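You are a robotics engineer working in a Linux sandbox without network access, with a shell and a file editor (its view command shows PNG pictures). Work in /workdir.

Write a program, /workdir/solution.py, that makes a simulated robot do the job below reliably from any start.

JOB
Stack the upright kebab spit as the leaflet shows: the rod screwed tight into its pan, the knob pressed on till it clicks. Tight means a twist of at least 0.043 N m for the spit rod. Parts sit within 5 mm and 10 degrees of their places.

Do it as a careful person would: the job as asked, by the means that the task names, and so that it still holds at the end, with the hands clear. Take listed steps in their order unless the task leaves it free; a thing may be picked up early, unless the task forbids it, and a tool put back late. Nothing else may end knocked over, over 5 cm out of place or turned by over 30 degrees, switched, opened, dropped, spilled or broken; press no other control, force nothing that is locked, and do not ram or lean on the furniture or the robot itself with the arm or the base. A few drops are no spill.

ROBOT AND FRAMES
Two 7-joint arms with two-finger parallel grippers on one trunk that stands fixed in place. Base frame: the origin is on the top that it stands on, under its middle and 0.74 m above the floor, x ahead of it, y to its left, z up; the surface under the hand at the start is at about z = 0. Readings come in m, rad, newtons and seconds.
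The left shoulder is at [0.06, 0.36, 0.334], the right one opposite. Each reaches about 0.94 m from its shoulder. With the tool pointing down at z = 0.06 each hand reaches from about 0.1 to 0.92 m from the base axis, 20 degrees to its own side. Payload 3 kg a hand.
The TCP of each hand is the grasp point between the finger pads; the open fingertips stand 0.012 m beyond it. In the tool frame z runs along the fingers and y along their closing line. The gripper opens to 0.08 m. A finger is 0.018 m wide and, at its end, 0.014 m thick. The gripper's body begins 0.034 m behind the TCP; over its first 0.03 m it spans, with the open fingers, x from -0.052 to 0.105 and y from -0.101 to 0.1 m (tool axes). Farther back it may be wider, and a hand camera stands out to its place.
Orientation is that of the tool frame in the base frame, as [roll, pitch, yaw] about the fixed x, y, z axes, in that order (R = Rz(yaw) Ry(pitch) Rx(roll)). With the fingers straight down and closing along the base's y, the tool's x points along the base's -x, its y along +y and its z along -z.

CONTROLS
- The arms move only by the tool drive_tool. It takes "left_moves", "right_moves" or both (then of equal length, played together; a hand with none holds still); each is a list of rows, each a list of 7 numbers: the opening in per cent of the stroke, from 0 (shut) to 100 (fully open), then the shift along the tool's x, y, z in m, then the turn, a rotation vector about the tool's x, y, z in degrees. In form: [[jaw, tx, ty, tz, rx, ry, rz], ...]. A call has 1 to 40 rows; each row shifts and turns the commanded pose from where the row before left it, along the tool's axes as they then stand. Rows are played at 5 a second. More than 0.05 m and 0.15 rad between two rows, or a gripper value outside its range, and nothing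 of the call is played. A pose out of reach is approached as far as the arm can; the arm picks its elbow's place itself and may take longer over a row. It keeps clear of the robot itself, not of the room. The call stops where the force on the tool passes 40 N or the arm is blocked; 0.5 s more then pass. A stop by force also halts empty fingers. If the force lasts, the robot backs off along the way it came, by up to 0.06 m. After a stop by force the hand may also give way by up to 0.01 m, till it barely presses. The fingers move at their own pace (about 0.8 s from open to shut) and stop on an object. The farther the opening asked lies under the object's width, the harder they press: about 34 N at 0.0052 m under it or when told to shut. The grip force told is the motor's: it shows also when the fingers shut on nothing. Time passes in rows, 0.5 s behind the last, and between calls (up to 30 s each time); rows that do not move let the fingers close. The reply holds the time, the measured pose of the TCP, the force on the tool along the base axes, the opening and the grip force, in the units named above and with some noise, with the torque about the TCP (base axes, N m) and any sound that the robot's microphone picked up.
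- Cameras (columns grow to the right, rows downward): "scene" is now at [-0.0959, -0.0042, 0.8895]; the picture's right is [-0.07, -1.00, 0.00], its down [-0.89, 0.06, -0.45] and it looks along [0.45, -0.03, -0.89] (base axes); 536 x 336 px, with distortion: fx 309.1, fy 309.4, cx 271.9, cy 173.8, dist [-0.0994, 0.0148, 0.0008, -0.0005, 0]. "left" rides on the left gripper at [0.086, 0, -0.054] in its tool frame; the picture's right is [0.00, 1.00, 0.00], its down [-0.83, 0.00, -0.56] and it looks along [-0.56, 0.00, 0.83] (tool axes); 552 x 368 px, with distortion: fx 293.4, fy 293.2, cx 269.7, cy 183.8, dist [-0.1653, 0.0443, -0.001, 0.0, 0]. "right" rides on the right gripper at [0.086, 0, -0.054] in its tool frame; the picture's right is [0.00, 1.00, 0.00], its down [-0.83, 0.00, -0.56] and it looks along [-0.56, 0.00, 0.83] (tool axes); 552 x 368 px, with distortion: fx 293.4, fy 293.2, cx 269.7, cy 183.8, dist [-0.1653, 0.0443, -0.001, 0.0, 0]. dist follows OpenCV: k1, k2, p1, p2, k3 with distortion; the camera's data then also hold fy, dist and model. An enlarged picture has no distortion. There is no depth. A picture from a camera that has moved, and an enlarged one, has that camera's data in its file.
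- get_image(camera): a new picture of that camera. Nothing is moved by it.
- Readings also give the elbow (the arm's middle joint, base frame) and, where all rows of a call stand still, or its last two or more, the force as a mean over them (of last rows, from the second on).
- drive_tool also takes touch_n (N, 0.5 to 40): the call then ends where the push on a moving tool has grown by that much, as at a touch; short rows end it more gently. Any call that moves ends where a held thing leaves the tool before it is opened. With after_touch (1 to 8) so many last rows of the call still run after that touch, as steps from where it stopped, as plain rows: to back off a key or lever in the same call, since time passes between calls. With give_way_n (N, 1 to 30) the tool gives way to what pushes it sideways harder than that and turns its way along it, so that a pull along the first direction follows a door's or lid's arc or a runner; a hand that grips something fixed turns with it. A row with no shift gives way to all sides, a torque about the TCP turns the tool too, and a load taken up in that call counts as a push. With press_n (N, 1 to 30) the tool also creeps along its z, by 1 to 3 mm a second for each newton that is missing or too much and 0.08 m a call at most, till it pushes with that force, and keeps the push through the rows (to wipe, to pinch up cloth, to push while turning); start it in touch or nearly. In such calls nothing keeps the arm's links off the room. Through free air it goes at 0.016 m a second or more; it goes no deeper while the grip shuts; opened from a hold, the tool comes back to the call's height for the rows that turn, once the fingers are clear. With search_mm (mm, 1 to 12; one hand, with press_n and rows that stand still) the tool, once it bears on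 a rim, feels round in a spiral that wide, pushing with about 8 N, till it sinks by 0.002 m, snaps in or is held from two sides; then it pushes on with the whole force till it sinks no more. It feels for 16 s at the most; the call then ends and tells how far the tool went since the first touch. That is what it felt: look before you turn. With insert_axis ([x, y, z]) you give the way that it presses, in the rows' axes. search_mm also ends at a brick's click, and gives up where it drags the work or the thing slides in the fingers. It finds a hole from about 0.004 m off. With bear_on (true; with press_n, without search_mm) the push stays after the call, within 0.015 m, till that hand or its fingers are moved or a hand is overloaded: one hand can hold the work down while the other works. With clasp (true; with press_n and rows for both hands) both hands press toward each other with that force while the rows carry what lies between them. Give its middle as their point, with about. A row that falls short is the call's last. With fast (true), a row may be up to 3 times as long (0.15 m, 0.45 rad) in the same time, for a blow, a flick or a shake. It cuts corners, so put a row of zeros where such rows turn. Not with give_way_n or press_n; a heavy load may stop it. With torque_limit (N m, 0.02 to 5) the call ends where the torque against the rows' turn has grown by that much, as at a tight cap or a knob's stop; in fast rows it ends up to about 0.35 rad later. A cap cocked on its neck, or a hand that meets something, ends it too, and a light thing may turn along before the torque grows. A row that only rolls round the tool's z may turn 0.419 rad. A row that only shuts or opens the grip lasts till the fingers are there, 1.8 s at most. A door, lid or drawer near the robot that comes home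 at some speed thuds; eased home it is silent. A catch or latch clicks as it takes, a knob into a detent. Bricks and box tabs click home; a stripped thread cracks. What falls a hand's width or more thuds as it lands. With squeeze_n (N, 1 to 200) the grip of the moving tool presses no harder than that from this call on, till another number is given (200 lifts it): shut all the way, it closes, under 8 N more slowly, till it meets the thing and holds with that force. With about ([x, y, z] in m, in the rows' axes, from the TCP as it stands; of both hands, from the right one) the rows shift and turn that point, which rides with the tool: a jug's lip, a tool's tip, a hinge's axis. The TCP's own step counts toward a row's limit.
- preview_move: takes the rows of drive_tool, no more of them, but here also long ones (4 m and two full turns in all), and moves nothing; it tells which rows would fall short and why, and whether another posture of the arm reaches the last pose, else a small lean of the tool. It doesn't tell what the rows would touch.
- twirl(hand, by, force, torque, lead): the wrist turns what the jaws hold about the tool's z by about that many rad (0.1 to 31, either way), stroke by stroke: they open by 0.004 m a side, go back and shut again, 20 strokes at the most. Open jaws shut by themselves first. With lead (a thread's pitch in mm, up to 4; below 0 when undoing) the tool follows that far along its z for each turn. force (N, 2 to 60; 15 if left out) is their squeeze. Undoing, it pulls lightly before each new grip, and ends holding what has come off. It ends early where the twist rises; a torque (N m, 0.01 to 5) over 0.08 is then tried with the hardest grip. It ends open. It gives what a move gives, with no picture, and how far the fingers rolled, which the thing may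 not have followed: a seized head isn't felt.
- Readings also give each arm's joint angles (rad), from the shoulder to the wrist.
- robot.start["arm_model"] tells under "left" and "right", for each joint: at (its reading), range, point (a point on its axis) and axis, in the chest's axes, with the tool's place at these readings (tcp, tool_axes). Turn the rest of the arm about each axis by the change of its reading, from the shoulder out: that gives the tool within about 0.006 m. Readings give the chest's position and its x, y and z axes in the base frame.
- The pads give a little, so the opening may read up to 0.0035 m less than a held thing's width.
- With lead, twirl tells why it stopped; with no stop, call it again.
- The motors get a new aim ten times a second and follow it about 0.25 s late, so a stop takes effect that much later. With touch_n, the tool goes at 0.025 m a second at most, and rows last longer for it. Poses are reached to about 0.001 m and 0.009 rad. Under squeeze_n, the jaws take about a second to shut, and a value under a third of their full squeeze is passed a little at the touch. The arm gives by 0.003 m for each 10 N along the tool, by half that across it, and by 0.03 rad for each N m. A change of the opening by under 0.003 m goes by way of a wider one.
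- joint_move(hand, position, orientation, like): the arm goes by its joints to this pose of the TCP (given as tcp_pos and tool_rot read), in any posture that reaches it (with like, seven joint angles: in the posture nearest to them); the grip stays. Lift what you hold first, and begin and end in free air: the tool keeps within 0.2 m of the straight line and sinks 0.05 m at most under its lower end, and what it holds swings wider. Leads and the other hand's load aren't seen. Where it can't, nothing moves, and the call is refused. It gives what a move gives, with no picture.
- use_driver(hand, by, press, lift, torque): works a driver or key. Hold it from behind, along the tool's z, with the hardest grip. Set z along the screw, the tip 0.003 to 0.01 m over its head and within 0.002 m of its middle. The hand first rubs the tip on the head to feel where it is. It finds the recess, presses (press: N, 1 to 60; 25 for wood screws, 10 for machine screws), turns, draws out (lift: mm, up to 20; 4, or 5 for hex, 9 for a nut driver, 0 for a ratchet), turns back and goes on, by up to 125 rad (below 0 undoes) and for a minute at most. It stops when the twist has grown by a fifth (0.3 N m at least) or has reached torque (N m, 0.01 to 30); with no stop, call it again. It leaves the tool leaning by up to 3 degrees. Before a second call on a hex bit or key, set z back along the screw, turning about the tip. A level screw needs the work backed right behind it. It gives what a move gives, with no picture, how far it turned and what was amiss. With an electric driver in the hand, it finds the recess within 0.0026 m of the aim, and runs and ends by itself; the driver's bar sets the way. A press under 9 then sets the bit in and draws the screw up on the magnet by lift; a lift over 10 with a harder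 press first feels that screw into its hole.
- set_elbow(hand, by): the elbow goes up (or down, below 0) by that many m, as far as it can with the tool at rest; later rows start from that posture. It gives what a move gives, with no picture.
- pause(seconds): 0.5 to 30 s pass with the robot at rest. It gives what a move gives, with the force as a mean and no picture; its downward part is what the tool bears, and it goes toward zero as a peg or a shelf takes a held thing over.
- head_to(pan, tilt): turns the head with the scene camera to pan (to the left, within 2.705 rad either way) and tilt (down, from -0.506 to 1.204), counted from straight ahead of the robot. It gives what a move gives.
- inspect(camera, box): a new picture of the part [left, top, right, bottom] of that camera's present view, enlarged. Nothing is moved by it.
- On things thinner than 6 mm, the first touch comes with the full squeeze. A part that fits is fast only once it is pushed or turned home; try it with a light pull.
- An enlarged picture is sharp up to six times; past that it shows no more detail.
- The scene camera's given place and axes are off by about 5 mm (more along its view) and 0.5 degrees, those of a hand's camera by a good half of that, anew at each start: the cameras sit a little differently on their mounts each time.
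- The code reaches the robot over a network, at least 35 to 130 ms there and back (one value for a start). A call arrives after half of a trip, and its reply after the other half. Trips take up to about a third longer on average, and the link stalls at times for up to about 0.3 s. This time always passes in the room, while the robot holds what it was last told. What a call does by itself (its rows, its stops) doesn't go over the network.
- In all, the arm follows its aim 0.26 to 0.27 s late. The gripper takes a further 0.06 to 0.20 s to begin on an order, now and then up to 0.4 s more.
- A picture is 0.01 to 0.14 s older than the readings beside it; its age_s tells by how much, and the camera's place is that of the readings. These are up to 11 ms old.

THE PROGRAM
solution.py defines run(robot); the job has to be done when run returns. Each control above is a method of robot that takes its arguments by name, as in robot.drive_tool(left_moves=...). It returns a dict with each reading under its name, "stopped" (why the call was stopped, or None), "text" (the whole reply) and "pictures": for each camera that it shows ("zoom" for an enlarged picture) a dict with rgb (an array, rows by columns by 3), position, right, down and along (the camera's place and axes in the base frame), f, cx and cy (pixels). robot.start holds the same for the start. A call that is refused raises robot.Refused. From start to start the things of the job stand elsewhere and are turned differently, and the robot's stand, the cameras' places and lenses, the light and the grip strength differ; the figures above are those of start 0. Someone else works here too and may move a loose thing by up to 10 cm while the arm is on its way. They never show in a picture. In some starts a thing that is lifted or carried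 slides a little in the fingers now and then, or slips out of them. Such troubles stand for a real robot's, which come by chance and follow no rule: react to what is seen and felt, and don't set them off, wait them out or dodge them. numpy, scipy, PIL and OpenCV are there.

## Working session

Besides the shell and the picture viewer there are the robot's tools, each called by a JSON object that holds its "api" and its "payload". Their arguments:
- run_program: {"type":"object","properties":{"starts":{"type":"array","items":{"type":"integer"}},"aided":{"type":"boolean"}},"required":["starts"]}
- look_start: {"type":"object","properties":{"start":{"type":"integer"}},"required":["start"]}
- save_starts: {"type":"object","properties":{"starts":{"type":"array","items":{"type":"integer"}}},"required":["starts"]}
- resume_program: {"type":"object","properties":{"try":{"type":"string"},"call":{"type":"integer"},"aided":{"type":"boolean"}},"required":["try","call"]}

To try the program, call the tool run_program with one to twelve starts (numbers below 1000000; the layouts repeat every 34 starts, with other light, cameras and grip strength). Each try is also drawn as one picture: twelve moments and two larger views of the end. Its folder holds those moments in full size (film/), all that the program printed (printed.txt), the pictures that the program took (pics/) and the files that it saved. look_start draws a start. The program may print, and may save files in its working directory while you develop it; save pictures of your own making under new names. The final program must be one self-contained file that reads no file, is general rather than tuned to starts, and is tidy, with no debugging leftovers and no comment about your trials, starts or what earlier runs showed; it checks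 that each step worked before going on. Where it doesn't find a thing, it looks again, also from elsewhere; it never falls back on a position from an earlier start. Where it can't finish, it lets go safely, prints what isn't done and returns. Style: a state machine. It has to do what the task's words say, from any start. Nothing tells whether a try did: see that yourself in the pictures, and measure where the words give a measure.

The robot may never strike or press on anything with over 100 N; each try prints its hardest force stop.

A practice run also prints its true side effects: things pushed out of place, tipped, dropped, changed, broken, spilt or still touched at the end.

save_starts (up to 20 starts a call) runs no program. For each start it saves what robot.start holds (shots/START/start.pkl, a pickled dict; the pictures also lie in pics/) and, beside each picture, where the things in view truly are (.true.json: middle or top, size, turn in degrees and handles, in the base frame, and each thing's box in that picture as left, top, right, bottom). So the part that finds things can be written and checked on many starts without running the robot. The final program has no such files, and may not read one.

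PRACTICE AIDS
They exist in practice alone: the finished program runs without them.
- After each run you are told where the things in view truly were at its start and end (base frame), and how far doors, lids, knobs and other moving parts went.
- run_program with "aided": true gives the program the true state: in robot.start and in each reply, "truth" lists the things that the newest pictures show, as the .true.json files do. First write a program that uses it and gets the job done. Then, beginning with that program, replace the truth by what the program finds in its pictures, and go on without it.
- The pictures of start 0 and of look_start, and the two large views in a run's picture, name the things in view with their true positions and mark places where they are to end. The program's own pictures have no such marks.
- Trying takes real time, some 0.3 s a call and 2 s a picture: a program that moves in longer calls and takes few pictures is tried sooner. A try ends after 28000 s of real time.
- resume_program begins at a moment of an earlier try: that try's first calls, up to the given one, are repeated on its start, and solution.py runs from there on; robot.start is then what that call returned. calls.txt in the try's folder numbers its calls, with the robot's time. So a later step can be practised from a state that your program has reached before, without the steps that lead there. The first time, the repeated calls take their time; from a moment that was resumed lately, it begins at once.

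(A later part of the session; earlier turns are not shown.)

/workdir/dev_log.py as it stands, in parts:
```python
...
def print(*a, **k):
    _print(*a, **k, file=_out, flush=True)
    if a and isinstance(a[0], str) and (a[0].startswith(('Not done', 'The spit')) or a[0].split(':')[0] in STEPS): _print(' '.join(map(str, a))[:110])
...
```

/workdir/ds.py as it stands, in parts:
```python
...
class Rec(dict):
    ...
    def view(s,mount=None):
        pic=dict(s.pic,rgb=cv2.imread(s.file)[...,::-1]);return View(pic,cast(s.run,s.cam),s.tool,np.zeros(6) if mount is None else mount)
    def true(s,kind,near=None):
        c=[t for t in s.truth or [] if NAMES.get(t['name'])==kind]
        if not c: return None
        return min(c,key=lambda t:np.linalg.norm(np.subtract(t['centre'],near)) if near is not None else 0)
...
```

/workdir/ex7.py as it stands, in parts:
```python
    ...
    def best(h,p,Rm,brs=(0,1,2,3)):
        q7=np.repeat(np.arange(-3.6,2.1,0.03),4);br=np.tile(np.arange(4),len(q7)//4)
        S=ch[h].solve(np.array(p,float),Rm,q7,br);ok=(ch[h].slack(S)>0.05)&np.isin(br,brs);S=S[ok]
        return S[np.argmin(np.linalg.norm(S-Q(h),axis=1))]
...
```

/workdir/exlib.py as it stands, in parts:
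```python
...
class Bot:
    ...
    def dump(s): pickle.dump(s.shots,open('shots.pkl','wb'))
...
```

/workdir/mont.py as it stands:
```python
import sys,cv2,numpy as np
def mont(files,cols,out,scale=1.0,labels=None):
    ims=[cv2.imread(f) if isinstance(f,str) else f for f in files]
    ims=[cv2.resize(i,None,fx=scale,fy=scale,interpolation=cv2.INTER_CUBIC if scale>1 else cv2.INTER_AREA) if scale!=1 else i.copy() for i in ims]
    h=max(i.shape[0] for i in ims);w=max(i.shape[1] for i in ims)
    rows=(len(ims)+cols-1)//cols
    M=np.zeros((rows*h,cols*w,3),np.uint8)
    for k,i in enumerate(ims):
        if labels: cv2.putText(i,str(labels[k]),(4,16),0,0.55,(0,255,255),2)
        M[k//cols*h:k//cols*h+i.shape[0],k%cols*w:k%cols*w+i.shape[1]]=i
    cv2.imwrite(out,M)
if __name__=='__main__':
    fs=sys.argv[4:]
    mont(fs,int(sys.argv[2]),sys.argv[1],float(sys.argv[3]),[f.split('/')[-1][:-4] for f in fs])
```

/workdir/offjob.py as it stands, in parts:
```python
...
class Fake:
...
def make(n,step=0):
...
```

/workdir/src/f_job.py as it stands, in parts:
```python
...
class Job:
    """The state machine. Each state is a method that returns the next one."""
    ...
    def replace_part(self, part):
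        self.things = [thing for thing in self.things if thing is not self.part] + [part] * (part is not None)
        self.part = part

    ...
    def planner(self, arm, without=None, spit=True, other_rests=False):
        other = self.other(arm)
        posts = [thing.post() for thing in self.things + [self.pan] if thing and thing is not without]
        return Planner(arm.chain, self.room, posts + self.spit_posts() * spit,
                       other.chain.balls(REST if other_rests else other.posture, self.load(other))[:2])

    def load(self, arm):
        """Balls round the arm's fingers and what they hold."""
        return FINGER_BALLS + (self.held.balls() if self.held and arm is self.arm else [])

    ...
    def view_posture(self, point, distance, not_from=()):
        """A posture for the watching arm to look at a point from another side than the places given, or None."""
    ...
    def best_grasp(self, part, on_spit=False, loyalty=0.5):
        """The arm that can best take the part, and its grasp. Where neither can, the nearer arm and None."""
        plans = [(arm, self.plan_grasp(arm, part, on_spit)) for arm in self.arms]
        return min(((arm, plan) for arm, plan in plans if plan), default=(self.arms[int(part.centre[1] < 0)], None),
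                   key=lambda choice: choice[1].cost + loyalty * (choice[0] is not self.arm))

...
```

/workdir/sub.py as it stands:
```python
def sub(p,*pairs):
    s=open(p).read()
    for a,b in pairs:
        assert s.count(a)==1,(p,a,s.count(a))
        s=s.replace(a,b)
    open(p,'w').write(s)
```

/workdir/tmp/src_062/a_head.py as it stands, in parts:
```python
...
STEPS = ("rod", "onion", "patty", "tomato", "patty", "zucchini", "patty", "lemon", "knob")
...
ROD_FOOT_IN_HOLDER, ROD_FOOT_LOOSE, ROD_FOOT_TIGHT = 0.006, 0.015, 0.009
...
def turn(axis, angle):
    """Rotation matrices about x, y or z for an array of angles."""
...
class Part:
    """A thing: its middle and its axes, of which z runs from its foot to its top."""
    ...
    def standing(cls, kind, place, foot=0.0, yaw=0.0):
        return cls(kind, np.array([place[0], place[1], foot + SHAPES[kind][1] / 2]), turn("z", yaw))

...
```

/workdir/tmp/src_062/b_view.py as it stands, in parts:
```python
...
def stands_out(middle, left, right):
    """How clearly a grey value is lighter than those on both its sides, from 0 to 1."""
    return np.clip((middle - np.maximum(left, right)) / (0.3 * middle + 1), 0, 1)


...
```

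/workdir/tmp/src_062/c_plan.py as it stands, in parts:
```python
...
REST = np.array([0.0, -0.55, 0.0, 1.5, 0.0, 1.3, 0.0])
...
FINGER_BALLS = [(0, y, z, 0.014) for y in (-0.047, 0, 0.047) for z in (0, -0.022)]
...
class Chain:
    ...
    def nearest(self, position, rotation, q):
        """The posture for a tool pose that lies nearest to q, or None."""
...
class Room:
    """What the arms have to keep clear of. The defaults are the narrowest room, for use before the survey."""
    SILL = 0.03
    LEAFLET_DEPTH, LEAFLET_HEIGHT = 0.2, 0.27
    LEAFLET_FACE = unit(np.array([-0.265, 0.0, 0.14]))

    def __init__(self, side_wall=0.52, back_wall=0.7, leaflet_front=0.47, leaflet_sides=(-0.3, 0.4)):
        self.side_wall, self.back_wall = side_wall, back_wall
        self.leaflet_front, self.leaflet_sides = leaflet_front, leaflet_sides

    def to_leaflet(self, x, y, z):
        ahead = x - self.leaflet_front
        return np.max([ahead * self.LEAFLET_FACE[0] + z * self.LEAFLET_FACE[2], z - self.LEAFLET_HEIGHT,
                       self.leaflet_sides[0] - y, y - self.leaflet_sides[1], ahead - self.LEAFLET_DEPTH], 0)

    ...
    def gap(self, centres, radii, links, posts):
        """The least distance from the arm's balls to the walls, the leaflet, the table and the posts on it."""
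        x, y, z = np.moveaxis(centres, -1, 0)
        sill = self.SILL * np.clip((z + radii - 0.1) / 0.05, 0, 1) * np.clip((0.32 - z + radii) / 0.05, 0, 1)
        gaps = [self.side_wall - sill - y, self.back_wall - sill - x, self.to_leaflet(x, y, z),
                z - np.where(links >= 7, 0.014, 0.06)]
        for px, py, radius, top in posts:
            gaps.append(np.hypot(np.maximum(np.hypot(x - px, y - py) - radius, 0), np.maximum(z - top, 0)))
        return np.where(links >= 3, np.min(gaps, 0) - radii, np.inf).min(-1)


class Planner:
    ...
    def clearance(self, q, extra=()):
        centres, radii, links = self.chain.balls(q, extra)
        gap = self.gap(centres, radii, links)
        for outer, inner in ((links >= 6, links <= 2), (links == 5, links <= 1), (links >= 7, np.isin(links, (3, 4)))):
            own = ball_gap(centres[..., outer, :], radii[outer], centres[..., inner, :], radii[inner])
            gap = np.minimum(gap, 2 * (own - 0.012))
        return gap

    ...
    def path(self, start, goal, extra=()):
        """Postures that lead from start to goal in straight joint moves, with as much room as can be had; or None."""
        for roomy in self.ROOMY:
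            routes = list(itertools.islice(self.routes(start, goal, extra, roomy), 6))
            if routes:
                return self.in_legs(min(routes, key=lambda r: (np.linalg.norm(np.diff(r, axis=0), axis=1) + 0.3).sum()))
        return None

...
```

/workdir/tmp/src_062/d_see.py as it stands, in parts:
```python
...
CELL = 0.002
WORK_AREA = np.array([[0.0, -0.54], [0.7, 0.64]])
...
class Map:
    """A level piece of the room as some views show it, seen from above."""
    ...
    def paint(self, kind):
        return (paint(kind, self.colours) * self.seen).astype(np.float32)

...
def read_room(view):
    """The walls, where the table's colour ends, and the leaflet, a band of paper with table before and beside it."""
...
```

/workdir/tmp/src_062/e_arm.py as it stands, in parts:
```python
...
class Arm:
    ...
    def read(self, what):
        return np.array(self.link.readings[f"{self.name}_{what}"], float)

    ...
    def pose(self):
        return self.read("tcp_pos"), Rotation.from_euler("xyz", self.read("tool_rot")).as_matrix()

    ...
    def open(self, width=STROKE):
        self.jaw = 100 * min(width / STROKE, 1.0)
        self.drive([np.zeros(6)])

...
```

```bash
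cd /workdir && cat offjob.py t83.py ds.py dev_log.py dev_push.py; nproc; ls runs | tail -30; ls shots | wc -l
```

```text
exec(open('/workdir/ds.py').read())
class Fake:
    class Refused(Exception): pass
    def __init__(s,n): s.start=pickle.load(open(f'/workdir/shots/{n}/start.pkl','rb'))
def make(n,step=0):
    job=Job(Fake(n)); T=json.load(open(sorted(glob.glob(f'/workdir/shots/{n}/pics/*scene*.true.json'))[0]))['things']
    T=LAY.get(n,T) if isinstance(LAY.get(n),list) else T
    lf=[t for t in T if 'leaflet' in t['name']]
    if lf:
        x,y,_=lf[0]['centre']; job.room=Room(y+.572,.71,x-.105,(y-.218,y+.218))
    for t in T:
        k=NAMES.get(t['name'])
        if not k: continue
        p=Part(k,np.array(t['centre']),np.eye(3))
        if k=='pan': job.pan=p
        else: job.things.append(p)
    for a in job.arms: job.link.readings[f'{a.name}_joint angles']=REST
    job.step=step
    return job
"""random co-worker moves: how often is there no grasp, and does a push help"""
import os; os.environ['OMP_NUM_THREADS']='1'; os.environ['OPENBLAS_NUM_THREADS']='1'
exec(open('/workdir/offjob.py').read())
import time, multiprocessing as mp
def one(seed):
    r=np.random.default_rng(seed); n=1020+int(r.integers(0,32))
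    try: job=make(n,1)
    except Exception as e: return None
    c=[t for t in job.things if t.kind in SLICES+('knob',)]
    p=c[r.integers(len(c))]; job.step=STEPS.index(p.kind)
    a=r.uniform(0,6.28); d=r.uniform(.04,.1); q=Part.standing(p.kind,p.centre[:2]+d*np.array([np.cos(a),np.sin(a)]))
    x,y=q.centre[:2]
    if job.pan is None or any(q.distance(o)<q.radius+o.radius+.01 for o in job.things+[job.pan] if o is not p): return None
    if math.hypot(x,y)<.06+q.radius or math.hypot(x-.06,abs(y)-.36)<.09+q.radius or x<.02 or y>job.room.side_wall-q.radius-.01 or job.room.to_leaflet(x,y,0)<q.radius+.01: return None
    job.part=p; job.replace_part(q)
    arm,g=job.best_grasp(q)
    if g: return 'ok' if g.cost<DETOUR else 'makeshift'
    out=f'{n} {q.kind} {q.centre[:2].round(3)} leaf={job.room.to_leaflet(x,y,0):.3f} wall={job.room.side_wall-y:.3f}'
    for i in range(3):
        t=time.time()
        plans=[job.plan_push(arm,job.part.heading+yaw) for arm in job.arms for yaw in YAWS[::3]]
        plans=[p for p in plans if p]
        if not plans: return out+' NO PUSH'
        b=min(plans,key=lambda p:p.cost); out+=f' -> {b.part.centre[:2].round(3)} n={len(plans)} c={b.cost:.0f} {time.time()-t:.0f}s'
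        if b.cost<DETOUR: break
        job.replace_part(b.part)
    return out
with mp.get_context('fork').Pool(os.cpu_count()) as pool: R=[r for r in pool.map(one,range(900)) if r]
print(len(R),R.count('ok'),R.count('makeshift'))
for r in R:
    if r not in('ok','makeshift'): print(r)
import pickle,glob,sys,json,time
for f in sorted(glob.glob('/workdir/src/[a-f]_*.py')): exec(compile(open(f).read(),f,'exec'))
from mont import mont
np.set_printoptions(precision=4,suppress=True,linewidth=180)
NAMES = {'spit drip pan': 'pan', 'onion slice': 'onion', 'kefta patty': 'patty', 'tomato slice': 'tomato', 'zucchini slice': 'zucchini','lemon slice': 'lemon', 'spit rod': 'rod', 'spit knob': 'knob', 'rod holder': 'holder'}
LAY=pickle.load(open('/workdir/layouts.pkl','rb'))
import functools
@functools.cache
def cast(run,cam): return white_balance(dict(rgb=cv2.imread(f'/workdir/runs/{run}/pics/000_{cam}.png')[...,::-1]))
def layout(run): return LAY.get(int(run.split('start')[1])%34)
class Rec(dict):
    __getattr__=dict.get
    def view(s,mount=None):
        pic=dict(s.pic,rgb=cv2.imread(s.file)[...,::-1]);return View(pic,cast(s.run,s.cam),s.tool,np.zeros(6) if mount is None else mount)
    def true(s,kind,near=None):
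        c=[t for t in s.truth or [] if NAMES.get(t['name'])==kind]
        if not c: return None
        return min(c,key=lambda t:np.linalg.norm(np.subtract(t['centre'],near)) if near is not None else 0)
def load(run):
    d=f'/workdir/runs/{run}';L=pickle.load(open(d+'/log.pkl','rb'));F=[f for f in sorted(glob.glob(d+'/pics/*.png'),key=lambda f:int(f.split('/')[-1].split('_')[0])) if '/000_' not in f]
    assert len(F)==len(L),(len(F),len(L))
    return [Rec(l,file=f,n=i,run=run) for i,(l,f) in enumerate(zip(L,F))]
def bgr(v): return np.ascontiguousarray(np.clip(v.image,0,255).astype(np.uint8)[...,::-1])
def dots(im,px,col=(0,255,0),r=1):
    for u in np.reshape(px,(-1,2)):
        if np.isfinite(u).all() and np.abs(u).max()<5000: cv2.circle(im,(int(round(u[0]*8)),int(round(u[1]*8))),r*8,col,-1,cv2.LINE_AA,3)
    return im
RUNS=[r.split('/')[-2] for r in sorted(glob.glob('/workdir/runs/*/log.pkl')) if int(r.split('/')[-2][:3])>=20]


# ---- development harness (not part of the final program)
import pickle, sys, time
np.set_printoptions(precision=4, suppress=True, linewidth=190)
LOG = []; JOB = [None]; TRUTH = [[]]; STATE = ['']
NAMES = {'spit drip pan': 'pan', 'onion slice': 'onion', 'kefta patty': 'patty', 'tomato slice': 'tomato', 'zucchini slice': 'zucchini',
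         'lemon slice': 'lemon', 'spit rod': 'rod', 'spit knob': 'knob', 'rod holder': 'holder'}
_out = open('log.txt', 'w'); _print = print
def print(*a, **k):
    _print(*a, **k, file=_out, flush=True)
    if a and isinstance(a[0], str) and (a[0].startswith(('Not done', 'The spit')) or a[0].split(':')[0] in STEPS): _print(' '.join(map(str, a))[:110])
_call = Link.call
def _logged(self, control, **arguments):
    try: reply = _call(self, control, **arguments)
    except Retry as e:
        print('    REFUSED', STATE[0], e, arguments.get('position')); raise
    job = JOB[0]
    if 'truth' in reply: TRUTH[0] = reply['truth']
    if reply.get('pictures'):
        cam = arguments['camera']; pic = list(reply['pictures'].values())[0]
        arm = {a.name: a for a in job.arms}.get(cam)
        LOG.append(dict(state=STATE[0], kind=job.kind, step=job.step, cam=cam, control=control, pic={k: v for k, v in pic.items() if k != 'rgb'},
                        tool=arm and arm.pose, width=arm and float(arm.read('width')), truth=reply.get('truth'), mount=arm and arm.mount_error,
                        part=job.part and (job.part.centre, job.part.axis), held=job.held and (job.held.centre, job.held.axis), pan=job.pan and job.pan.centre))
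    extra = [l for l in reply['text'].split('\n') if not l.startswith(('left_', 'right_', 'chest', 'head pan', 'clock', 'truth', 'stops so far', 'hardest press', 'stopped')) and 'joints allow' not in l and l.strip()]
    if not reply.get('pictures') and (reply.get('stopped') or extra):
        a = job.arm
        print(f"    [{STATE[0]}] {control} t={reply['clock']} p={a.pose[0]} F={a.read('force')} w={a.read('width')}", f'foot={job.foot_height:.4f} {((job.held.out_of(*a.pose).at(0) - job.pan.centre)[:2] * 1000).round(1)}' if job.held else '', (reply.get('stopped') or '').split('; the commanded')[0].replace('the force on the tool changed by as much as was asked', 'TOUCH')[:140], [e[:140] for e in extra])
    return reply
Link.call = _logged
def _wrap(name):
    f = getattr(Job, name)
    def g(self, *a, **k):
        STATE[0] = name; t0 = time.process_time()
        try: return f(self, *a, **k)
        finally:
            if name in ('survey', 'search', 'calibrate', 'screw_rod', 'verify', 'recover', 'finish') or time.process_time() - t0 > 8: print(f"{self.link.readings['clock']:.0f}s {name} {self.kind} {self.arm.name} pics={len(LOG)} cpu={time.process_time() - t0:.1f}")
    setattr(Job, name, g)
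for _n in 'withdraw survey search calibrate choose examine grasp lift raise_rod carry seat_rod screw_rod thread_slice set_knob press_knob verify recover lay_down finish give_up'.split():
    if hasattr(Job, _n): _wrap(_n)
def _true(kind, near):
    c = [t for t in TRUTH[0] if NAMES.get(t['name']) == kind]
    if not c: return ''
    t = min(c, key=lambda t: np.linalg.norm(np.subtract(t['centre'], near)))
    return f"err {((near - t['centre']) * 1000).round(1)} tilt {t['tilt']}"
def _spy(name, show):
    f = globals()[name]
    def g(*a, **k):
        r = f(*a, **k); print('      ' + name, show(r, *a)); return r
    globals()[name] = g
_fit = fit; LAST = [None]
def fit(*a, **k):
    r = _fit(*a, **k); r[0].support = r[1].round(2); return r
def _tilt(p): return round(math.degrees(angle_between(p.axis, UP)), 1)
_spy('fit_loose', lambda r, v, g: f"{g.kind} {r[0].centre} tilt {_tilt(r[0])} s={r[1].round(2)} {_true(g.kind, r[0].centre)}")
_spy('fit_pan', lambda r, v, g, s: r and f"{STATE[0]} d={((r.centre - g.centre)[:2] * 1000).round(1)} s={r.support} {_true('pan', r.centre)}")
_spy('fit_held', lambda r, v, g: r and f"d={(v.tool[1].T @ (r.at(0) - g.at(0)) * 1000).round(1)} tip={np.degrees(v.tool[1].T @ (r.axis - g.axis))[:2].round(1)} s={r.support} {_true(g.kind, r.centre)}")
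_spy('fit_held_rod', lambda r, v, g, f, reach: r and f"d={(v.tool[1].T @ (r.at(0) - g.at(0)) * 1000).round(1)} {_true(g.kind, r.centre)}")
_spy('fit_on_spit', lambda r, v, k, p, low: r and f"dz={(r.at(0)[2] - low) * 1000:.1f} s={r.support} {_true(k, r.centre)}")
_hover = Job.hover
def _hover_logged(self, plan):
    print(f"  HOVER {plan.part.kind} {self.arm.name} lean={math.degrees(math.asin(plan.rotation[2, 0])):.0f} cost={plan.cost:.1f} z={plan.position[2] - plan.part.at(0)[2]:.4f}"); return _hover(self, plan)
Job.hover = _hover_logged
_note = Job.note
def _note_logged(self, found):
    print('  THINGS', ' '.join(f"{t.kind[:3]} {s:.2f} {t.centre[:2].round(2)}" for s, t in found if t.kind != 'knob' or s > .72)); return _note(self, found)
Job.note = _note_logged
_feel = Job.feel_in
def _feel_logged(self, *a):
    r = _feel(self, *a); print('  IN', self.kind, (r * 1000).round(1), f'foot {self.foot_height:.4f}', ((self.held.out_of(*self.arm.pose).at(0) - self.pan.centre)[:2] * 1000).round(1)); return r
Job.feel_in = _feel_logged
def run(robot):
    JOB[0] = Job(robot); TRUTH[0] = robot.start.get('truth', [])
    try: JOB[0].run()
    finally: pickle.dump(LOG, open('log.pkl', 'wb'))


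# ---- development: topple the rod beside the leaflet or wall
_carry = Job.carry; ONCE = [1]
def _topple(self):
    if not ONCE: return _carry(self)
    ONCE.pop(); arm = self.arm
    rng = np.random.default_rng(int(abs(self.pan.centre[0]) * 1e6)); wall = rng.random() < .4
    for i in range(60):
        wall = wall and i < 30; s = rng.choice([-1, 1])
        if wall: place, way = (.42 - s * .06, self.room.side_wall - rng.uniform(.07, .1)), np.array([s, 0, 0])
        else: place, way = (self.room.leaflet_front - rng.uniform(.03, .055), np.mean(self.room.leaflet_sides) + rng.uniform(-.18, .18) - s * .06), np.array([0, s, 0])
        if any(math.dist(np.add(place, way[:2] * d), t.centre[:2]) < t.radius + .008 for d in (0, .04, .08, .12, .14) for t in self.things + [self.pan]): continue
        rots = swing(UP, unit(UP + .3 * way)) @ pointing_down(YAWS) @ swing(self.held.axis, -UP)
        pos = np.append(place, .06) - rots @ self.held.at(0); pl = self.planner(arm)
        q = next((q for _, _, q in pl.postures(pos, rots, 9 * np.abs(rots[:, :, 1] @ way), arm.posture) if pl.follow(q, -UP * .056) is not None), None)
        if q is not None: break
    else: print('NOT STAGED'); return None
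    self.travel(arm, q); arm.shift(-UP * .056, step=.004); arm.open(); arm.shift(UP * .056); arm.shut(15)
    print('SLIPPED', 'wall' if wall else 'leaflet', np.round(place, 3), way)
    return _carry(self)
Job.carry = _topple
Job.next_step = lambda self: print('The spit rod is in')
_wrap('push_aside')
2
064_start2015
064_start2016
064_start2017
064_start2018
064_start2019
064_start2020
064_start2021
064_start2022
064_start2023
065_start2024
065_start2025
065_start2026
065_start2027
065_start2028
065_start2029
065_start2030
065_start2031
065_start2032
065_start2033
066_start2027
067_start2027
068_start170
068_start171
068_start172
068_start173
068_start174
068_start175
069_start170
070_start170
071_start170
192
```

```bash
cd /workdir && cat > t85.py <<'EOF'
"""natural layouts: grasp cost for each thing, viewing postures, start path"""
import os,sys; os.environ['OMP_NUM_THREADS']='1'; os.environ['OPENBLAS_NUM_THREADS']='1'
exec(open('/workdir/offjob.py').read())
import multiprocessing as mp
def one(n):
    try: job=make(n,1)
    except Exception as e: return n,None
    if job.pan is None: return n,None
    out={}
    for p in list(job.things):
        if p.kind=='holder': continue
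        job.step=STEPS.index(p.kind)
        if p.kind=='rod':
            q=Part.standing('rod',p.centre,ROD_FOOT_IN_HOLDER); job.part=p; job.replace_part(q); p=q
        arm,g=job.best_grasp(p)
        job.arm=job.eye=arm
        v=job.view_posture(p.centre,.18)
        out[f'{p.kind}{p.centre[:2].round(2)}']=(round(g.cost,1) if g else None, v is not None, round(job.room.side_wall-p.centre[1],3))
    return n,out
with mp.get_context('fork').Pool(2) as pool: R=dict(pool.map(one,range(1020,1052)))
pickle.dump(R,open(sys.argv[1],'wb'))
EOF
time python3 t85.py tmp/sill_before.pkl
python3 - <<'EOF'
from sub import sub
sub('src/c_plan.py',
("    SILL = 0.03\n","    SILL_DEPTH, SILL_FOOT, SILL_TOP = 0.056, 0.19, 0.255\n"),
("""        sill = self.SILL * np.clip((z + radii - 0.1) / 0.05, 0, 1) * np.clip((0.32 - z + radii) / 0.05, 0, 1)
        gaps = [self.side_wall - sill - y, self.back_wall - sill - x, self.to_leaflet(x, y, z),
                z - np.where(links >= 7, 0.014, 0.06)]
""","""        to_wall = np.minimum(self.side_wall - y, self.back_wall - x)
        to_sill = np.hypot(np.maximum(to_wall - self.SILL_DEPTH, 0), z - np.clip(z, self.SILL_FOOT, self.SILL_TOP))
        gaps = [to_wall, to_sill, self.to_leaflet(x, y, z), z - np.where(links >= 7, 0.014, 0.06)]
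"""),
("to the walls, the leaflet, the table and the posts on it.","to the walls and sills, the leaflet, the table and the posts."))
EOF
time python3 t85.py tmp/sill_after.pkl
python3 - <<'EOF'
import pickle
a=pickle.load(open('/workdir/tmp/sill_before.pkl','rb'));b=pickle.load(open('/workdir/tmp/sill_after.pkl','rb'))
for n in a:
    if a[n] is None: print(n,None); continue
    for k in a[n]:
        x,y=a[n][k],b[n][k]
        if x[0] is None or y[0] is None or abs(x[0]-y[0])>1 or not y[1] or y[2]<.12: print(n,k,x,y)
EOF
```

```text
1048 patty[0.32 0.42] (np.float64(4.5), True, np.float64(0.116)) (np.float64(4.7), True, np.float64(0.116))
real	1m41.826s
user	2m58.811s
sys	0m16.709s

real	1m40.517s
user	2m59.766s
sys	0m16.950s
```

```bash
cd /workdir && cat > t86.py <<'EOF'
"""start postures: clearance and path to REST with the default room"""
import os,sys; os.environ['OMP_NUM_THREADS']='1'; os.environ['OPENBLAS_NUM_THREADS']='1'
exec(open('/workdir/offjob.py').read())
import multiprocessing as mp
def one(n):
    job=Job(Fake(n)); R=job.link.readings; out=[]
    for arm in job.arms[::-1]:
        (x,y,z),rot=arm.pose; q=arm.posture
        if y>arm.chain.shoulder[1]:
            goal=np.array([x,max(arm.chain.shoulder[1],y-.25),z+.05])
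            for p in np.linspace([x,y,z],goal,20):
                q2=arm.chain.nearest(p,rot,q); q=q if q2 is None else q2
            R[f'{arm.name}_joint angles']=q
    for arm in job.arms:
        pl=job.planner(arm); c=pl.clearance(arm.posture,FINGER_BALLS); legs=pl.path(arm.posture,REST,FINGER_BALLS)
        out.append((round(float(c),3),legs and len(legs),arm.pose[0].round(2).tolist())); R[f'{arm.name}_joint angles']=REST
    return n,out
N=sorted(int(d) for d in os.listdir('shots'))
with mp.get_context('fork').Pool(2) as pool: R=dict(pool.map(one,N))
print(len(R),'no path:',[n for n in R if not all(o[1] for o in R[n])])
for i in (0,1):
    print(sorted((R[n][i],n) for n in R)[:6]); print(np.bincount([R[n][i][1] or 0 for n in R]))
EOF
time python3 t86.py
```

```text
192 no path: []
[((-0.178, 1, [0.31, 0.43, 0.29]), 1161), ((-0.069, 1, [0.32, 0.47, 0.29]), 1174), ((-0.064, 1, [0.32, 0.44, 0.33]), 1126), ((-0.062, 1, [0.29, 0.45, 0.35]), 1048), ((-0.057, 1, [0.31, 0.45, 0.34]), 1137), ((-0.051, 1, [0.3, 0.43, 0.34]), 24)]
[  0 133  59]
[((-0.052, 1, [0.7, -0.05, 0.27]), 1034), ((-0.032, 1, [0.68, -0.07, 0.29]), 1085), ((-0.03, 1, [0.68, -0.03, 0.33]), 1054), ((-0.02, 1, [0.67, -0.01, 0.28]), 31), ((-0.016, 2, [0.66, 0.03, 0.26]), 1078), ((-0.01, 2, [0.66, -0.02, 0.27]), 19)]
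[  0  78 113   0   1]
real	0m14.624s
user	0m25.671s
sys	0m1.368s
```

```bash
cd /workdir && for s in 171 173; do echo == $s; grep -v "^    \[" runs/068_start$s/log.txt | cut -c1-200 | sed -n 1,70p; done
```

```text
== 171
  THINGS oni 1.20 [ 0.54 -0.31] lem 1.20 [ 0.46 -0.19] zuc 1.19 [ 0.37 -0.28] tom 1.12 [ 0.17 -0.06] pat 0.96 [0.25 0.14] pat 0.96 [0.48 0.24] pat 0.93 [0.11 0.13] kno 0.88 [0.47 0.02] hol 0.87 [0.42 
15s survey rod left pics=7 cpu=1.1
34s calibrate rod right pics=11 cpu=0.6
56s calibrate rod left pics=15 cpu=0.6
      fit_loose rod [0.4304 0.3332 0.075 ] tilt 0.0 s=[0.88 0.89] err [ 0.4 -0.8  0. ] tilt 0
  HOVER rod left lean=0 cost=2.0 z=0.1120
      fit_loose rod [0.4304 0.3332 0.075 ] tilt 0.0 s=[0.87 0.89 0.88] err [ 0.4 -0.8  0. ] tilt 0
SLIPPED leaflet [0.45  0.043] [ 0 -1  0]
rod: it slipped from the fingers
94s recover rod left pics=18 cpu=0.0
  THINGS oni 1.20 [ 0.54 -0.31] lem 1.20 [ 0.46 -0.19] zuc 1.19 [ 0.37 -0.28] tom 1.12 [ 0.17 -0.06] pat 0.96 [0.25 0.14] pat 0.95 [0.48 0.24] pat 0.94 [0.11 0.13] kno 0.90 [0.47 0.02] hol 0.87 [0.43 
100s survey rod left pics=25 cpu=1.8
      fit_pan verify d=[ 0.3 -0.1] s=[0.88] err [-0.1 -1.2  0. ] tilt 0
      fit_on_spit None
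106s verify rod left pics=27 cpu=0.2
rod: it is not on the spit
106s recover rod left pics=27 cpu=0.0
  THINGS oni 1.20 [ 0.55 -0.31] lem 1.20 [ 0.46 -0.19] zuc 1.19 [ 0.37 -0.28] tom 1.12 [ 0.17 -0.06] pat 0.96 [0.25 0.14] pat 0.95 [0.48 0.24] pat 0.94 [0.11 0.13] hol 0.87 [0.43 0.33] kno 0.87 [0.47 
112s survey rod left pics=34 cpu=1.3
      fit_loose rod [ 0.4473 -0.0214  0.005 ] tilt 89.2 s=[0.97 0.95] err [ 0.3 -0.4  1. ] tilt 90
      fit_loose rod [ 0.4474 -0.0215  0.0047] tilt 89.5 s=[0.96 0.95 0.96] err [ 0.4 -0.5  0.7] tilt 90
rod: neither hand can take it
  HOVER rod left lean=0 cost=131.5 z=0.0099
155s recover rod left pics=37 cpu=0.0
  THINGS oni 1.20 [ 0.54 -0.31] lem 1.20 [ 0.46 -0.19] zuc 1.19 [ 0.37 -0.28] tom 1.12 [ 0.17 -0.06] pat 0.96 [0.25 0.14] pat 0.95 [0.48 0.24] pat 0.94 [0.11 0.13] kno 0.89 [0.47 0.02] hol 0.87 [0.43 
161s survey rod left pics=44 cpu=1.5
      fit_loose rod [0.4304 0.3329 0.075 ] tilt 0.0 s=[0.86 0.89] err [ 17.4 350.9  71. ] tilt 90
  HOVER rod left lean=0 cost=2.1 z=0.1120
      fit_loose rod [0.4304 0.3328 0.075 ] tilt 0.0 s=[0.85 0.89 0.89] err [ 17.4 350.8  71. ] tilt 90
rod: the fingers did not close on it
193s recover rod left pics=47 cpu=0.0
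  THINGS oni 1.20 [ 0.55 -0.31] lem 1.20 [ 0.46 -0.19] zuc 1.19 [ 0.37 -0.28] tom 1.12 [ 0.17 -0.06] pat 0.97 [0.25 0.14] pat 0.95 [0.48 0.24] pat 0.94 [0.11 0.13] kno 0.90 [0.47 0.02] hol 0.87 [0.43 
200s survey rod left pics=54 cpu=1.3
  THINGS pat 0.62 [0.25 0.14] pat 0.47 [0.13 0.14] tom 0.41 [0.3  0.21] pat 0.98 [0.49 0.24] hol 0.96 [0.44 0.33] rod 0.96 [0.44 0.33] pat 0.98 [0.48 0.24] pat 0.98 [0.12 0.13] pat 0.98 [0.25 0.13] ho
242s search rod right pics=61 cpu=5.4
      fit_loose rod [0.431  0.3336 0.075 ] tilt 0.0 s=[0.82 0.87] err [ 18.  351.6  71. ] tilt 90
  HOVER rod right lean=0 cost=2.1 z=0.1120
      fit_loose rod [0.431  0.3337 0.075 ] tilt 0.0 s=[0.83 0.86 0.84] err [ 18.  351.7  71. ] tilt 90
rod: the fingers did not close on it
268s recover rod right pics=64 cpu=0.0
  THINGS oni 1.20 [ 0.55 -0.31] lem 1.20 [ 0.46 -0.19] zuc 1.19 [ 0.37 -0.28] tom 1.11 [ 0.17 -0.06] pat 0.96 [0.25 0.14] pat 0.95 [0.48 0.24] pat 0.94 [0.11 0.13] kno 0.89 [0.47 0.02] hol 0.88 [0.43 
274s survey rod right pics=71 cpu=1.4
  THINGS pat 0.60 [0.25 0.14] pat 0.46 [0.13 0.14] tom 0.42 [0.3  0.21] hol 0.97 [0.43 0.33] pat 0.42 [0.49 0.24] rod 0.97 [0.43 0.33] pat 0.96 [0.25 0.14] pat 0.93 [0.12 0.13] tom 0.85 [ 0.18 -0.06] 
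331s search rod right pics=78 cpu=5.8
rod: it is not where it seemed to be
341s recover rod left pics=79 cpu=0.0
  THINGS oni 1.20 [ 0.54 -0.31] lem 1.20 [ 0.46 -0.19] zuc 1.19 [ 0.37 -0.28] tom 1.12 [ 0.17 -0.06] pat 0.96 [0.25 0.14] pat 0.95 [0.48 0.24] pat 0.94 [0.11 0.13] kno 0.88 [0.47 0.02] hol 0.86 [0.43 
349s survey rod left pics=86 cpu=1.4
      fit_loose rod [0.4306 0.3332 0.075 ] tilt 0.0 s=[0.87 0.82] err [ 17.6 351.2  71. ] tilt 90
  HOVER rod left lean=0 cost=2.1 z=0.1120
      fit_loose rod [0.4305 0.333  0.075 ] tilt 0.0 s=[0.89 0.78 0.88] err [ 17.5 351.   71. ] tilt 90
rod: the fingers did not close on it
374s recover rod left pics=89 cpu=0.0
  THINGS oni 1.20 [ 0.55 -0.31] lem 1.20 [ 0.46 -0.19] zuc 1.19 [ 0.37 -0.28] tom 1.12 [ 0.17 -0.06] pat 0.96 [0.25 0.14] pat 0.95 [0.48 0.24] pat 0.94 [0.11 0.13] kno 0.88 [0.47 0.02] hol 0.87 [0.43 
379s survey rod left pics=96 cpu=1.0
    REFUSED search joint_move was refused: it found no way there; nothing moved [0.11119458447073323, 0.01966004573584456, 0.2431115940523969]
    REFUSED search joint_move was refused: it found no way there; nothing moved [0.11119458447073323, 0.01966004573584456, 0.2431115940523969]
  THINGS pat 0.62 [0.25 0.14] pat 0.44 [0.13 0.14] tom 0.41 [0.3  0.21] hol 0.98 [0.43 0.33] pat 0.94 [0.48 0.24] pat 0.55 [0.26 0.13] rod 0.98 [0.43 0.33] pat 0.93 [0.49 0.25] pat 0.89 [0.26 0.14] kn
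422s search rod right pics=103 cpu=4.4
      fit_loose rod [0.431  0.3338 0.075 ] tilt 0.0 s=[0.87 0.87] err [ 18.  351.8  71. ] tilt 90
  HOVER rod right lean=0 cost=2.7 z=0.1120
      fit_loose rod [0.4311 0.3339 0.075 ] tilt 0.0 s=[0.87 0.87 0.77] err [ 18.1 351.9  71. ] tilt 90
rod: the fingers did not close on it
448s recover rod right pics=106 cpu=0.0
  THINGS oni 1.20 [ 0.54 -0.31] lem 1.20 [ 0.46 -0.19] zuc 1.19 [ 0.37 -0.28] tom 1.11 [ 0.17 -0.06] pat 0.96 [0.25 0.14] pat 0.96 [0.48 0.24] pat 0.94 [0.11 0.13] kno 0.88 [0.47 0.02] hol 0.87 [0.43 
455s survey rod right pics=113 cpu=1.2
      fit_loose rod [ 0.53   -0.4924  0.075 ] tilt 0.0 s=[0.2  0.29] err [ 117.  -474.4   71. ] tilt 90
rod: it is not where it seemed to be
469s recover rod right pics=115 cpu=0.0
  THINGS oni 1.20 [ 0.54 -0.31] lem 1.20 [ 0.46 -0.19] zuc 1.19 [ 0.37 -0.28] tom 1.12 [ 0.17 -0.06] pat 0.96 [0.25 0.14] pat 0.95 [0.48 0.24] pat 0.94 [0.11 0.13] kno 0.88 [0.47 0.02] hol 0.87 [0.43 
== 173
  THINGS lem 1.20 [0.43 0.07] zuc 1.20 [ 0.27 -0.34] oni 1.20 [ 0.33 -0.1 ] tom 1.19 [ 0.23 -0.13] pat 0.97 [0.44 0.24] pat 0.97 [0.62 0.28] hol 0.95 [0.29 0.39] pat 0.93 [ 0.43 -0.04] kno 0.90 [ 0.21
16s survey rod left pics=7 cpu=1.1
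41s calibrate rod right pics=11 cpu=0.5
70s calibrate rod left pics=15 cpu=0.6
      fit_loose rod [0.2888 0.3898 0.075 ] tilt 0.0 s=[0.83 0.88] err [-0.2  1.8  0. ] tilt 0
  HOVER rod right lean=-9 cost=3.4 z=0.1119
      fit_loose rod [0.2889 0.3896 0.075 ] tilt 0.0 s=[0.86 0.83 0.81] err [-0.1  1.6  0. ] tilt 0
SLIPPED leaflet [ 0.477 -0.067] [ 0 -1  0]
rod: it slipped from the fingers
125s recover rod right pics=18 cpu=0.0
  THINGS lem 1.20 [0.43 0.07] zuc 1.20 [ 0.27 -0.34] oni 1.20 [ 0.33 -0.1 ] tom 1.19 [ 0.23 -0.13] pat 0.97 [0.44 0.24] pat 0.96 [0.62 0.28] pat 0.93 [ 0.43 -0.04] hol 0.91 [0.29 0.39] kno 0.91 [ 0.21
131s survey rod right pics=25 cpu=1.8
      fit_pan verify d=[-1.1  1.5] s=[0.86] err [-0.1  1.5  0. ] tilt 0
      fit_on_spit None
138s verify rod right pics=27 cpu=0.2
rod: it is not on the spit
138s recover rod right pics=27 cpu=0.0
  THINGS lem 1.20 [0.43 0.07] zuc 1.20 [ 0.27 -0.34] oni 1.20 [ 0.33 -0.1 ] tom 1.20 [ 0.23 -0.13] pat 0.97 [0.44 0.24] pat 0.96 [0.62 0.28] pat 0.93 [ 0.43 -0.04] hol 0.92 [0.29 0.39] kno 0.91 [ 0.21
144s survey rod right pics=34 cpu=1.3
      fit_loose rod [ 0.4775 -0.143   0.0031] tilt 90.0 s=[1.   0.97] err [-0.5  3.  -0.9] tilt 90
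      fit_loose rod [ 0.477  -0.1432  0.0036] tilt 89.7 s=[0.99 0.96 0.99] err [-1.   2.8 -0.4] tilt 90
rod: neither hand can take it
  HOVER rod right lean=0 cost=33.9 z=0.0108
189s recover rod right pics=37 cpu=0.0
  THINGS lem 1.20 [0.43 0.07] zuc 1.20 [ 0.27 -0.34] oni 1.20 [ 0.33 -0.1 ] tom 1.20 [ 0.23 -0.13] pat 0.97 [0.44 0.24] pat 0.97 [0.62 0.28] pat 0.93 [ 0.43 -0.04] kno 0.92 [ 0.21 -0.24] hol 0.92 [0.2
195s survey rod right pics=44 cpu=1.3
rod: it is not where it seemed to be
203s recover rod right pics=45 cpu=0.0
  THINGS lem 1.20 [0.43 0.07] zuc 1.20 [ 0.27 -0.34] oni 1.20 [ 0.33 -0.1 ] tom 1.20 [ 0.23 -0.13] pat 0.97 [0.44 0.24] pat 0.96 [0.62 0.28] kno 0.95 [ 0.21 -0.24] pat 0.93 [ 0.43 -0.04] hol 0.92 [0.2
210s survey rod right pics=52 cpu=1.3
      fit_loose rod [0.2887 0.3897 0.075 ] tilt 0.0 s=[0.84 0.89] err [-192.3  569.7   71. ] tilt 90
  HOVER rod right lean=-9 cost=4.1 z=0.1119
      fit_loose rod [0.2888 0.3895 0.075 ] tilt 0.0 s=[0.78 0.92 0.9 ] err [-192.2  569.5   71. ] tilt 90
rod: the fingers did not close on it
239s recover rod right pics=55 cpu=0.0
  THINGS lem 1.20 [0.43 0.07] zuc 1.20 [ 0.27 -0.34] oni 1.20 [ 0.33 -0.1 ] tom 1.20 [ 0.23 -0.13] pat 0.98 [0.44 0.24] pat 0.97 [0.62 0.28] pat 0.93 [ 0.43 -0.04] hol 0.92 [0.29 0.39] kno 0.91 [ 0.21
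245s survey rod right pics=62 cpu=1.3
rod: it is not where it seemed to be
251s recover rod right pics=63 cpu=0.0
  THINGS lem 1.20 [0.43 0.07] zuc 1.20 [ 0.27 -0.34] oni 1.20 [ 0.33 -0.1 ] tom 1.19 [ 0.23 -0.13] pat 0.97 [0.44 0.24] pat 0.97 [0.62 0.28] pat 0.93 [ 0.43 -0.04] hol 0.91 [0.29 0.39] kno 0.89 [ 0.21
257s survey rod right pics=70 cpu=1.2
  THINGS hol 0.98 [0.29 0.38] lem 0.79 [0.43 0.07] pat 0.76 [0.45 0.23] rod 0.98 [0.29 0.38] lem 1.20 [0.44 0.08] pat 1.00 [0.43 0.23] pat 0.96 [0.62 0.28] oni 0.84 [ 0.32 -0.09] pat 0.64 [ 0.43 -0.02
298s search rod right pics=77 cpu=4.8
rod: it is not where it seemed to be
304s recover rod right pics=78 cpu=0.0
  THINGS lem 1.20 [0.43 0.07] zuc 1.20 [ 0.27 -0.34] oni 1.20 [ 0.33 -0.1 ] tom 1.20 [ 0.23 -0.13] pat 0.97 [0.44 0.24] pat 0.96 [0.62 0.28] pat 0.93 [ 0.43 -0.04] kno 0.93 [ 0.21 -0.24] hol 0.92 [0.2
311s survey rod right pics=85 cpu=1.3
rod: it is not where it seemed to be
318s recover rod right pics=86 cpu=0.0
  THINGS lem 1.20 [0.43 0.07] zuc 1.20 [ 0.27 -0.34] oni 1.20 [ 0.33 -0.1 ] tom 1.20 [ 0.23 -0.13] pat 0.98 [0.44 0.24] pat 0.96 [0.62 0.28] kno 0.93 [ 0.21 -0.24] pat 0.93 [ 0.43 -0.04] hol 0.92 [0.2
326s survey rod right pics=93 cpu=1.2
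      fit_loose rod [ 0.5252 -0.441   0.075 ] tilt 0.0 s=[0.26 0.45] err [  44.2 -261.    71. ] tilt 90
rod: it is not where it seemed to be
347s recover rod right pics=95 cpu=0.0
  THINGS lem 1.20 [0.43 0.07] zuc 1.20 [ 0.27 -0.34] oni 1.20 [ 0.33 -0.1 ] tom 1.20 [ 0.23 -0.13] pat 0.97 [0.44 0.24] pat 0.96 [0.62 0.28] pat 0.93 [ 0.43 -0.04] kno 0.93 [ 0.21 -0.24] hol 0.92 [0.2
352s survey rod right pics=102 cpu=0.9
  THINGS hol 0.90 [0.28 0.39] rod 0.90 [0.28 0.39] lem 1.20 [0.44 0.07] pat 0.99 [0.43 0.24] pat 0.96 [0.62 0.28] hol 0.55 [0.27 0.39] rod 0.55 [0.27 0.39] lem 1.20 [0.44 0.07] oni 1.19 [ 0.32 -0.1 ] 
391s search rod right pics=109 cpu=3.8
      fit_loose rod [0.2888 0.3892 0.075 ] tilt 0.0 s=[0.87 0.87] err [-192.2  569.2   71. ] tilt 90
  HOVER rod right lean=-9 cost=3.9 z=0.1119
      fit_loose rod [0.2889 0.3894 0.075 ] tilt 0.0 s=[0.82 0.86 0.85] err [-192.1  569.4   71. ] tilt 90
rod: the fingers did not close on it
417s recover rod right pics=112 cpu=0.0
  THINGS lem 1.20 [0.43 0.07] zuc 1.20 [ 0.27 -0.34] oni 1.20 [ 0.33 -0.1 ] tom 1.20 [ 0.23 -0.13] pat 0.97 [0.44 0.24] pat 0.97 [0.62 0.28] pat 0.93 [ 0.43 -0.04] hol 0.92 [0.29 0.39] kno 0.91 [ 0.21
424s survey rod right pics=119 cpu=1.0
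rod: it is not where it seemed to be
432s recover rod right pics=120 cpu=0.0
  THINGS lem 1.20 [0.43 0.07] zuc 1.20 [ 0.27 -0.34] oni 1.20 [ 0.33 -0.1 ] tom 1.20 [ 0.23 -0.13] pat 0.97 [0.44 0.24] pat 0.96 [0.62 0.28] pat 0.93 [ 0.43 -0.04] kno 0.92 [ 0.21 -0.24] hol 0.92 [0.2
439s survey rod right pics=127 cpu=1.1
  THINGS hol 0.93 [0.28 0.39] rod 0.93 [0.28 0.39] pat 0.98 [0.43 0.24] pat 0.96 [0.62 0.28] hol 0.57 [0.27 0.38] rod 0.57 [0.27 0.38] lem 1.20 [0.44 0.07] pat 0.97 [0.44 0.24] pat 0.97 [0.62 0.28] pa
```

```bash
cd /workdir && cat > t87.py <<'EOF'
exec(open('/workdir/ds.py').read())
def rods(m,n=3):
    grey, steel = cv2.blur(m.colours.min(-1).astype(np.float32), (2, 2)), m.paint("rod")
    cells = CELL * np.moveaxis(np.mgrid[-55:56, -55:56], 0, -1); S=[]
    yaws=np.radians(np.arange(0, 180, 4))
    for yaw in yaws:
        frame = turn("z", yaw) @ turn("y", np.pi / 2)
        aside = np.round(0.009 / CELL * frame[:2, 1]).astype(int)
        ridge = steel * stands_out(grey, np.roll(grey, aside, (0, 1)), np.roll(grey, -aside, (0, 1)))
        along, line = np.abs(cells @ frame[:2, 2]), np.abs(cells @ frame[:2, 1]) < 0.0016
        on, beyond = line & (along < 0.052), line & (along > 0.085) & (along < 0.11)
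        S.append(cv2.filter2D(ridge, -1, on / on.sum() - beyond / beyond.sum()))
    S=np.array(S); best=S.max(0); out=[]
    for i in range(n):
        k=np.unravel_index(best.argmax(),best.shape); out.append((round(float(best[k]),2),m.points[k][:2].round(3).tolist(),int(S[:,k[0],k[1]].argmax()*4)))
        best[np.linalg.norm(m.points-m.points[k],axis=-1)<.07]=0
    return out
for run in sys.argv[1:]:
    L=load(run); room=None; i=0; n=0
    while i<len(L):
        r=L[i]
        if r.state=='survey' and r.control=='get_image':
            room=room or read_room(r.view()); tiles=[x.view() for x in L[i+1:i+7]]
            t=r.true('rod'); n+=1
            if n<7: print(run,i,'survey',t and (np.round(t['centre'],3),t['tilt']),rods(Map(tiles,*WORK_AREA,.014,room.hides)))
        elif r.state=='search' and n<8:
            print('   ',i,'search',rods(Map([r.view(r.mount)],*WORK_AREA,.014,room.hides),2))
        i+=1
EOF
python3 t87.py 068_start171 068_start173 065_start2027 2>&1 | cut -c1-220
```

```text
068_start171 0 survey (array([0.43 , 0.334, 0.075]), 0) [(0.71, [0.396, -0.442], 176), (0.65, [0.442, -0.496], 92), (0.62, [0.288, -0.442], 4)]
068_start171 18 survey (array([ 0.447, -0.021,  0.004]), 90) [(0.99, [0.434, -0.012], 88), (0.71, [0.396, -0.442], 176), (0.64, [0.442, -0.496], 92)]
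068_start171 27 survey (array([ 0.447, -0.021,  0.004]), 90) [(0.99, [0.434, -0.012], 88), (0.71, [0.396, -0.442], 176), (0.65, [0.442, -0.496], 92)]
068_start171 37 survey (array([ 0.413, -0.018,  0.004]), 90) [(0.71, [0.396, -0.442], 176), (0.65, [0.442, -0.496], 92), (0.62, [0.288, -0.442], 4)]
068_start171 47 survey (array([ 0.413, -0.018,  0.004]), 90) [(0.7, [0.396, -0.442], 176), (0.65, [0.442, -0.496], 92), (0.62, [0.288, -0.442], 4)]
    54 search [(0.29, [0.03, 0.278], 168), (0.21, [0.0, 0.474], 100)]
    55 search [(0.45, [0.696, 0.43], 88), (0.18, [0.696, 0.36], 84)]
    56 search [(0.95, [0.416, 0.004], 100), (0.39, [0.426, -0.066], 96)]
    57 search [(0.4, [0.016, 0.296], 132), (0.4, [0.008, 0.048], 108)]
    58 search [(0.73, [0.276, -0.444], 4), (0.47, [0.004, 0.048], 100)]
    59 search [(1.0, [0.28, -0.444], 0), (0.45, [0.35, -0.446], 176)]
    60 search [(0.89, [0.308, -0.45], 0), (0.88, [0.222, -0.536], 88)]
068_start171 64 survey (array([ 0.413, -0.018,  0.004]), 90) [(0.71, [0.396, -0.442], 176), (0.66, [0.442, -0.496], 92), (0.62, [0.288, -0.442], 4)]
    71 search [(0.31, [0.02, 0.278], 176), (0.22, [0.0, 0.474], 100)]
    72 search [(0.87, [0.096, 0.424], 144), (0.45, [0.35, 0.384], 36)]
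    73 search [(1.0, [0.42, -0.012], 100), (0.43, [0.428, -0.082], 92)]
    74 search [(0.45, [0.276, -0.226], 36), (0.37, [0.0, 0.046], 0)]
    75 search [(0.92, [0.284, -0.306], 112), (0.83, [0.288, -0.44], 4)]
    76 search [(0.91, [0.31, -0.444], 4), (0.87, [0.4, -0.444], 176)]
    77 search [(0.86, [0.228, -0.538], 92), (0.8, [0.378, -0.45], 0)]
068_start173 0 survey (array([0.289, 0.388, 0.075]), 0) [(0.73, [0.304, -0.392], 176), (0.73, [0.452, -0.446], 92), (0.63, [0.374, -0.394], 176)]
068_start173 18 survey (array([ 0.478, -0.146,  0.004]), 90) [(1.0, [0.472, -0.134], 88), (0.78, [0.304, -0.392], 176), (0.73, [0.452, -0.446], 92)]
068_start173 27 survey (array([ 0.478, -0.146,  0.004]), 90) [(1.0, [0.472, -0.134], 88), (0.78, [0.3, -0.392], 176), (0.74, [0.452, -0.446], 92)]
068_start173 37 survey (array([ 0.481, -0.18 ,  0.004]), 90) [(1.0, [0.476, -0.176], 92), (0.78, [0.304, -0.392], 176), (0.74, [0.452, -0.446], 92)]
068_start173 45 survey (array([ 0.481, -0.18 ,  0.004]), 90) [(1.0, [0.476, -0.176], 92), (0.78, [0.304, -0.392], 176), (0.74, [0.452, -0.446], 92)]
068_start173 55 survey (array([ 0.481, -0.18 ,  0.004]), 90) [(1.0, [0.476, -0.176], 92), (0.78, [0.304, -0.392], 176), (0.74, [0.452, -0.446], 92)]
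    70 search [(0.55, [0.368, 0.214], 144), (0.42, [0.458, 0.568], 8)]
    71 search [(0.42, [0.286, 0.568], 168), (0.38, [0.23, 0.028], 88)]
    72 search [(0.66, [0.134, 0.148], 144), (0.41, [0.486, -0.096], 88)]
    73 search [(1.0, [0.278, -0.39], 0), (0.78, [0.008, -0.028], 0)]
    74 search [(1.0, [0.474, -0.176], 92), (0.54, [0.176, 0.026], 112)]
    75 search [(1.0, [0.476, -0.19], 88), (1.0, [0.354, -0.394], 0)]
    76 search [(0.82, [0.308, -0.4], 0), (0.79, [0.22, -0.478], 92)]
Traceback (most recent call last):
  File "/workdir/t87.py", line 19, in <module>
    L=load(run); room=None; i=0; n=0
  File "<string>", line 20, in load
FileNotFoundError: [Errno 2] No such file or directory: '/workdir/runs/065_start2027/log.pkl'
```

```bash
cd /workdir && ls runs/064_start2015/pics | head -24 | tr '\n' ' ' && cat runs/064_start2015/pics/$(ls runs/064_start2015/pics | grep zoom.json | head -1) | head -c 700; echo; for d in runs/06*; do echo -n "$(basename $d):$(ls $d/pics 2>/dev/null | wc -l) "; done
```

```text
000_left.json 000_left.png 000_right.json 000_right.png 000_scene.json 000_scene.png 008_scene.json 008_scene.png 009_zoom.json 009_zoom.png 010_zoom.json 010_zoom.png 011_zoom.json 011_zoom.png 012_zoom.json 012_zoom.png 016_zoom.json 016_zoom.png 018_zoom.json 018_zoom.png 021_zoom.json 021_zoom.png 027_zoom.json 027_zoom.png {"position": [-0.0988, 0.0001, 0.8869], "right": [0.0016, -1.0, 0.0], "down": [-0.9123, -0.0015, -0.4096], "along": [0.4096, 0.0007, -0.9123], "f": 741.3, "cx": 511.7, "cy": 240.2, "age_s": 0.017}
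060_start151:0 060_start152:0 060_start153:0 060_start157:0 060_start158:0 060_start159:0 060_start160:0 060_start161:0 061_start1051:186 061_start1082:396 061_start1091:182 061_start1096:186 061_start1140:198 061_start1141:186 061_start1146:182 061_start1149:196 061_start1153:200 061_start1157:182 061_start131:266 061_start64:202 062_start2000:186 062_start2001:196 062_start2002:186 062_start2003:182 062_start2006:182 062_start2007:182 062_start2008:182 062_start2009:182 062_start2010:182 062_start2011:182 062_start32:186 062_start33:218 063_start2001:4 064_start2012:186 064_start2013:186 064_start2014:186 064_start2015:196 064_start2016:182 064_start2017:218 064_start2018:186 064_start2019:182 064_start2020:186 064_start2021:182 064_start2022:182 064_start2023:198 065_start2024:186 065_start2025:182 065_start2026:212 065_start2027:360 065_start2028:208 065_start2029:182 065_start2030:182 065_start2031:210 065_start2032:182 065_start2033:220 066_start2027:0 067_start2027:184 068_start170:84 068_start171:456 068_start172:130 068_start173:400 068_start174:98 068_start175:138 069_start170:2 
```

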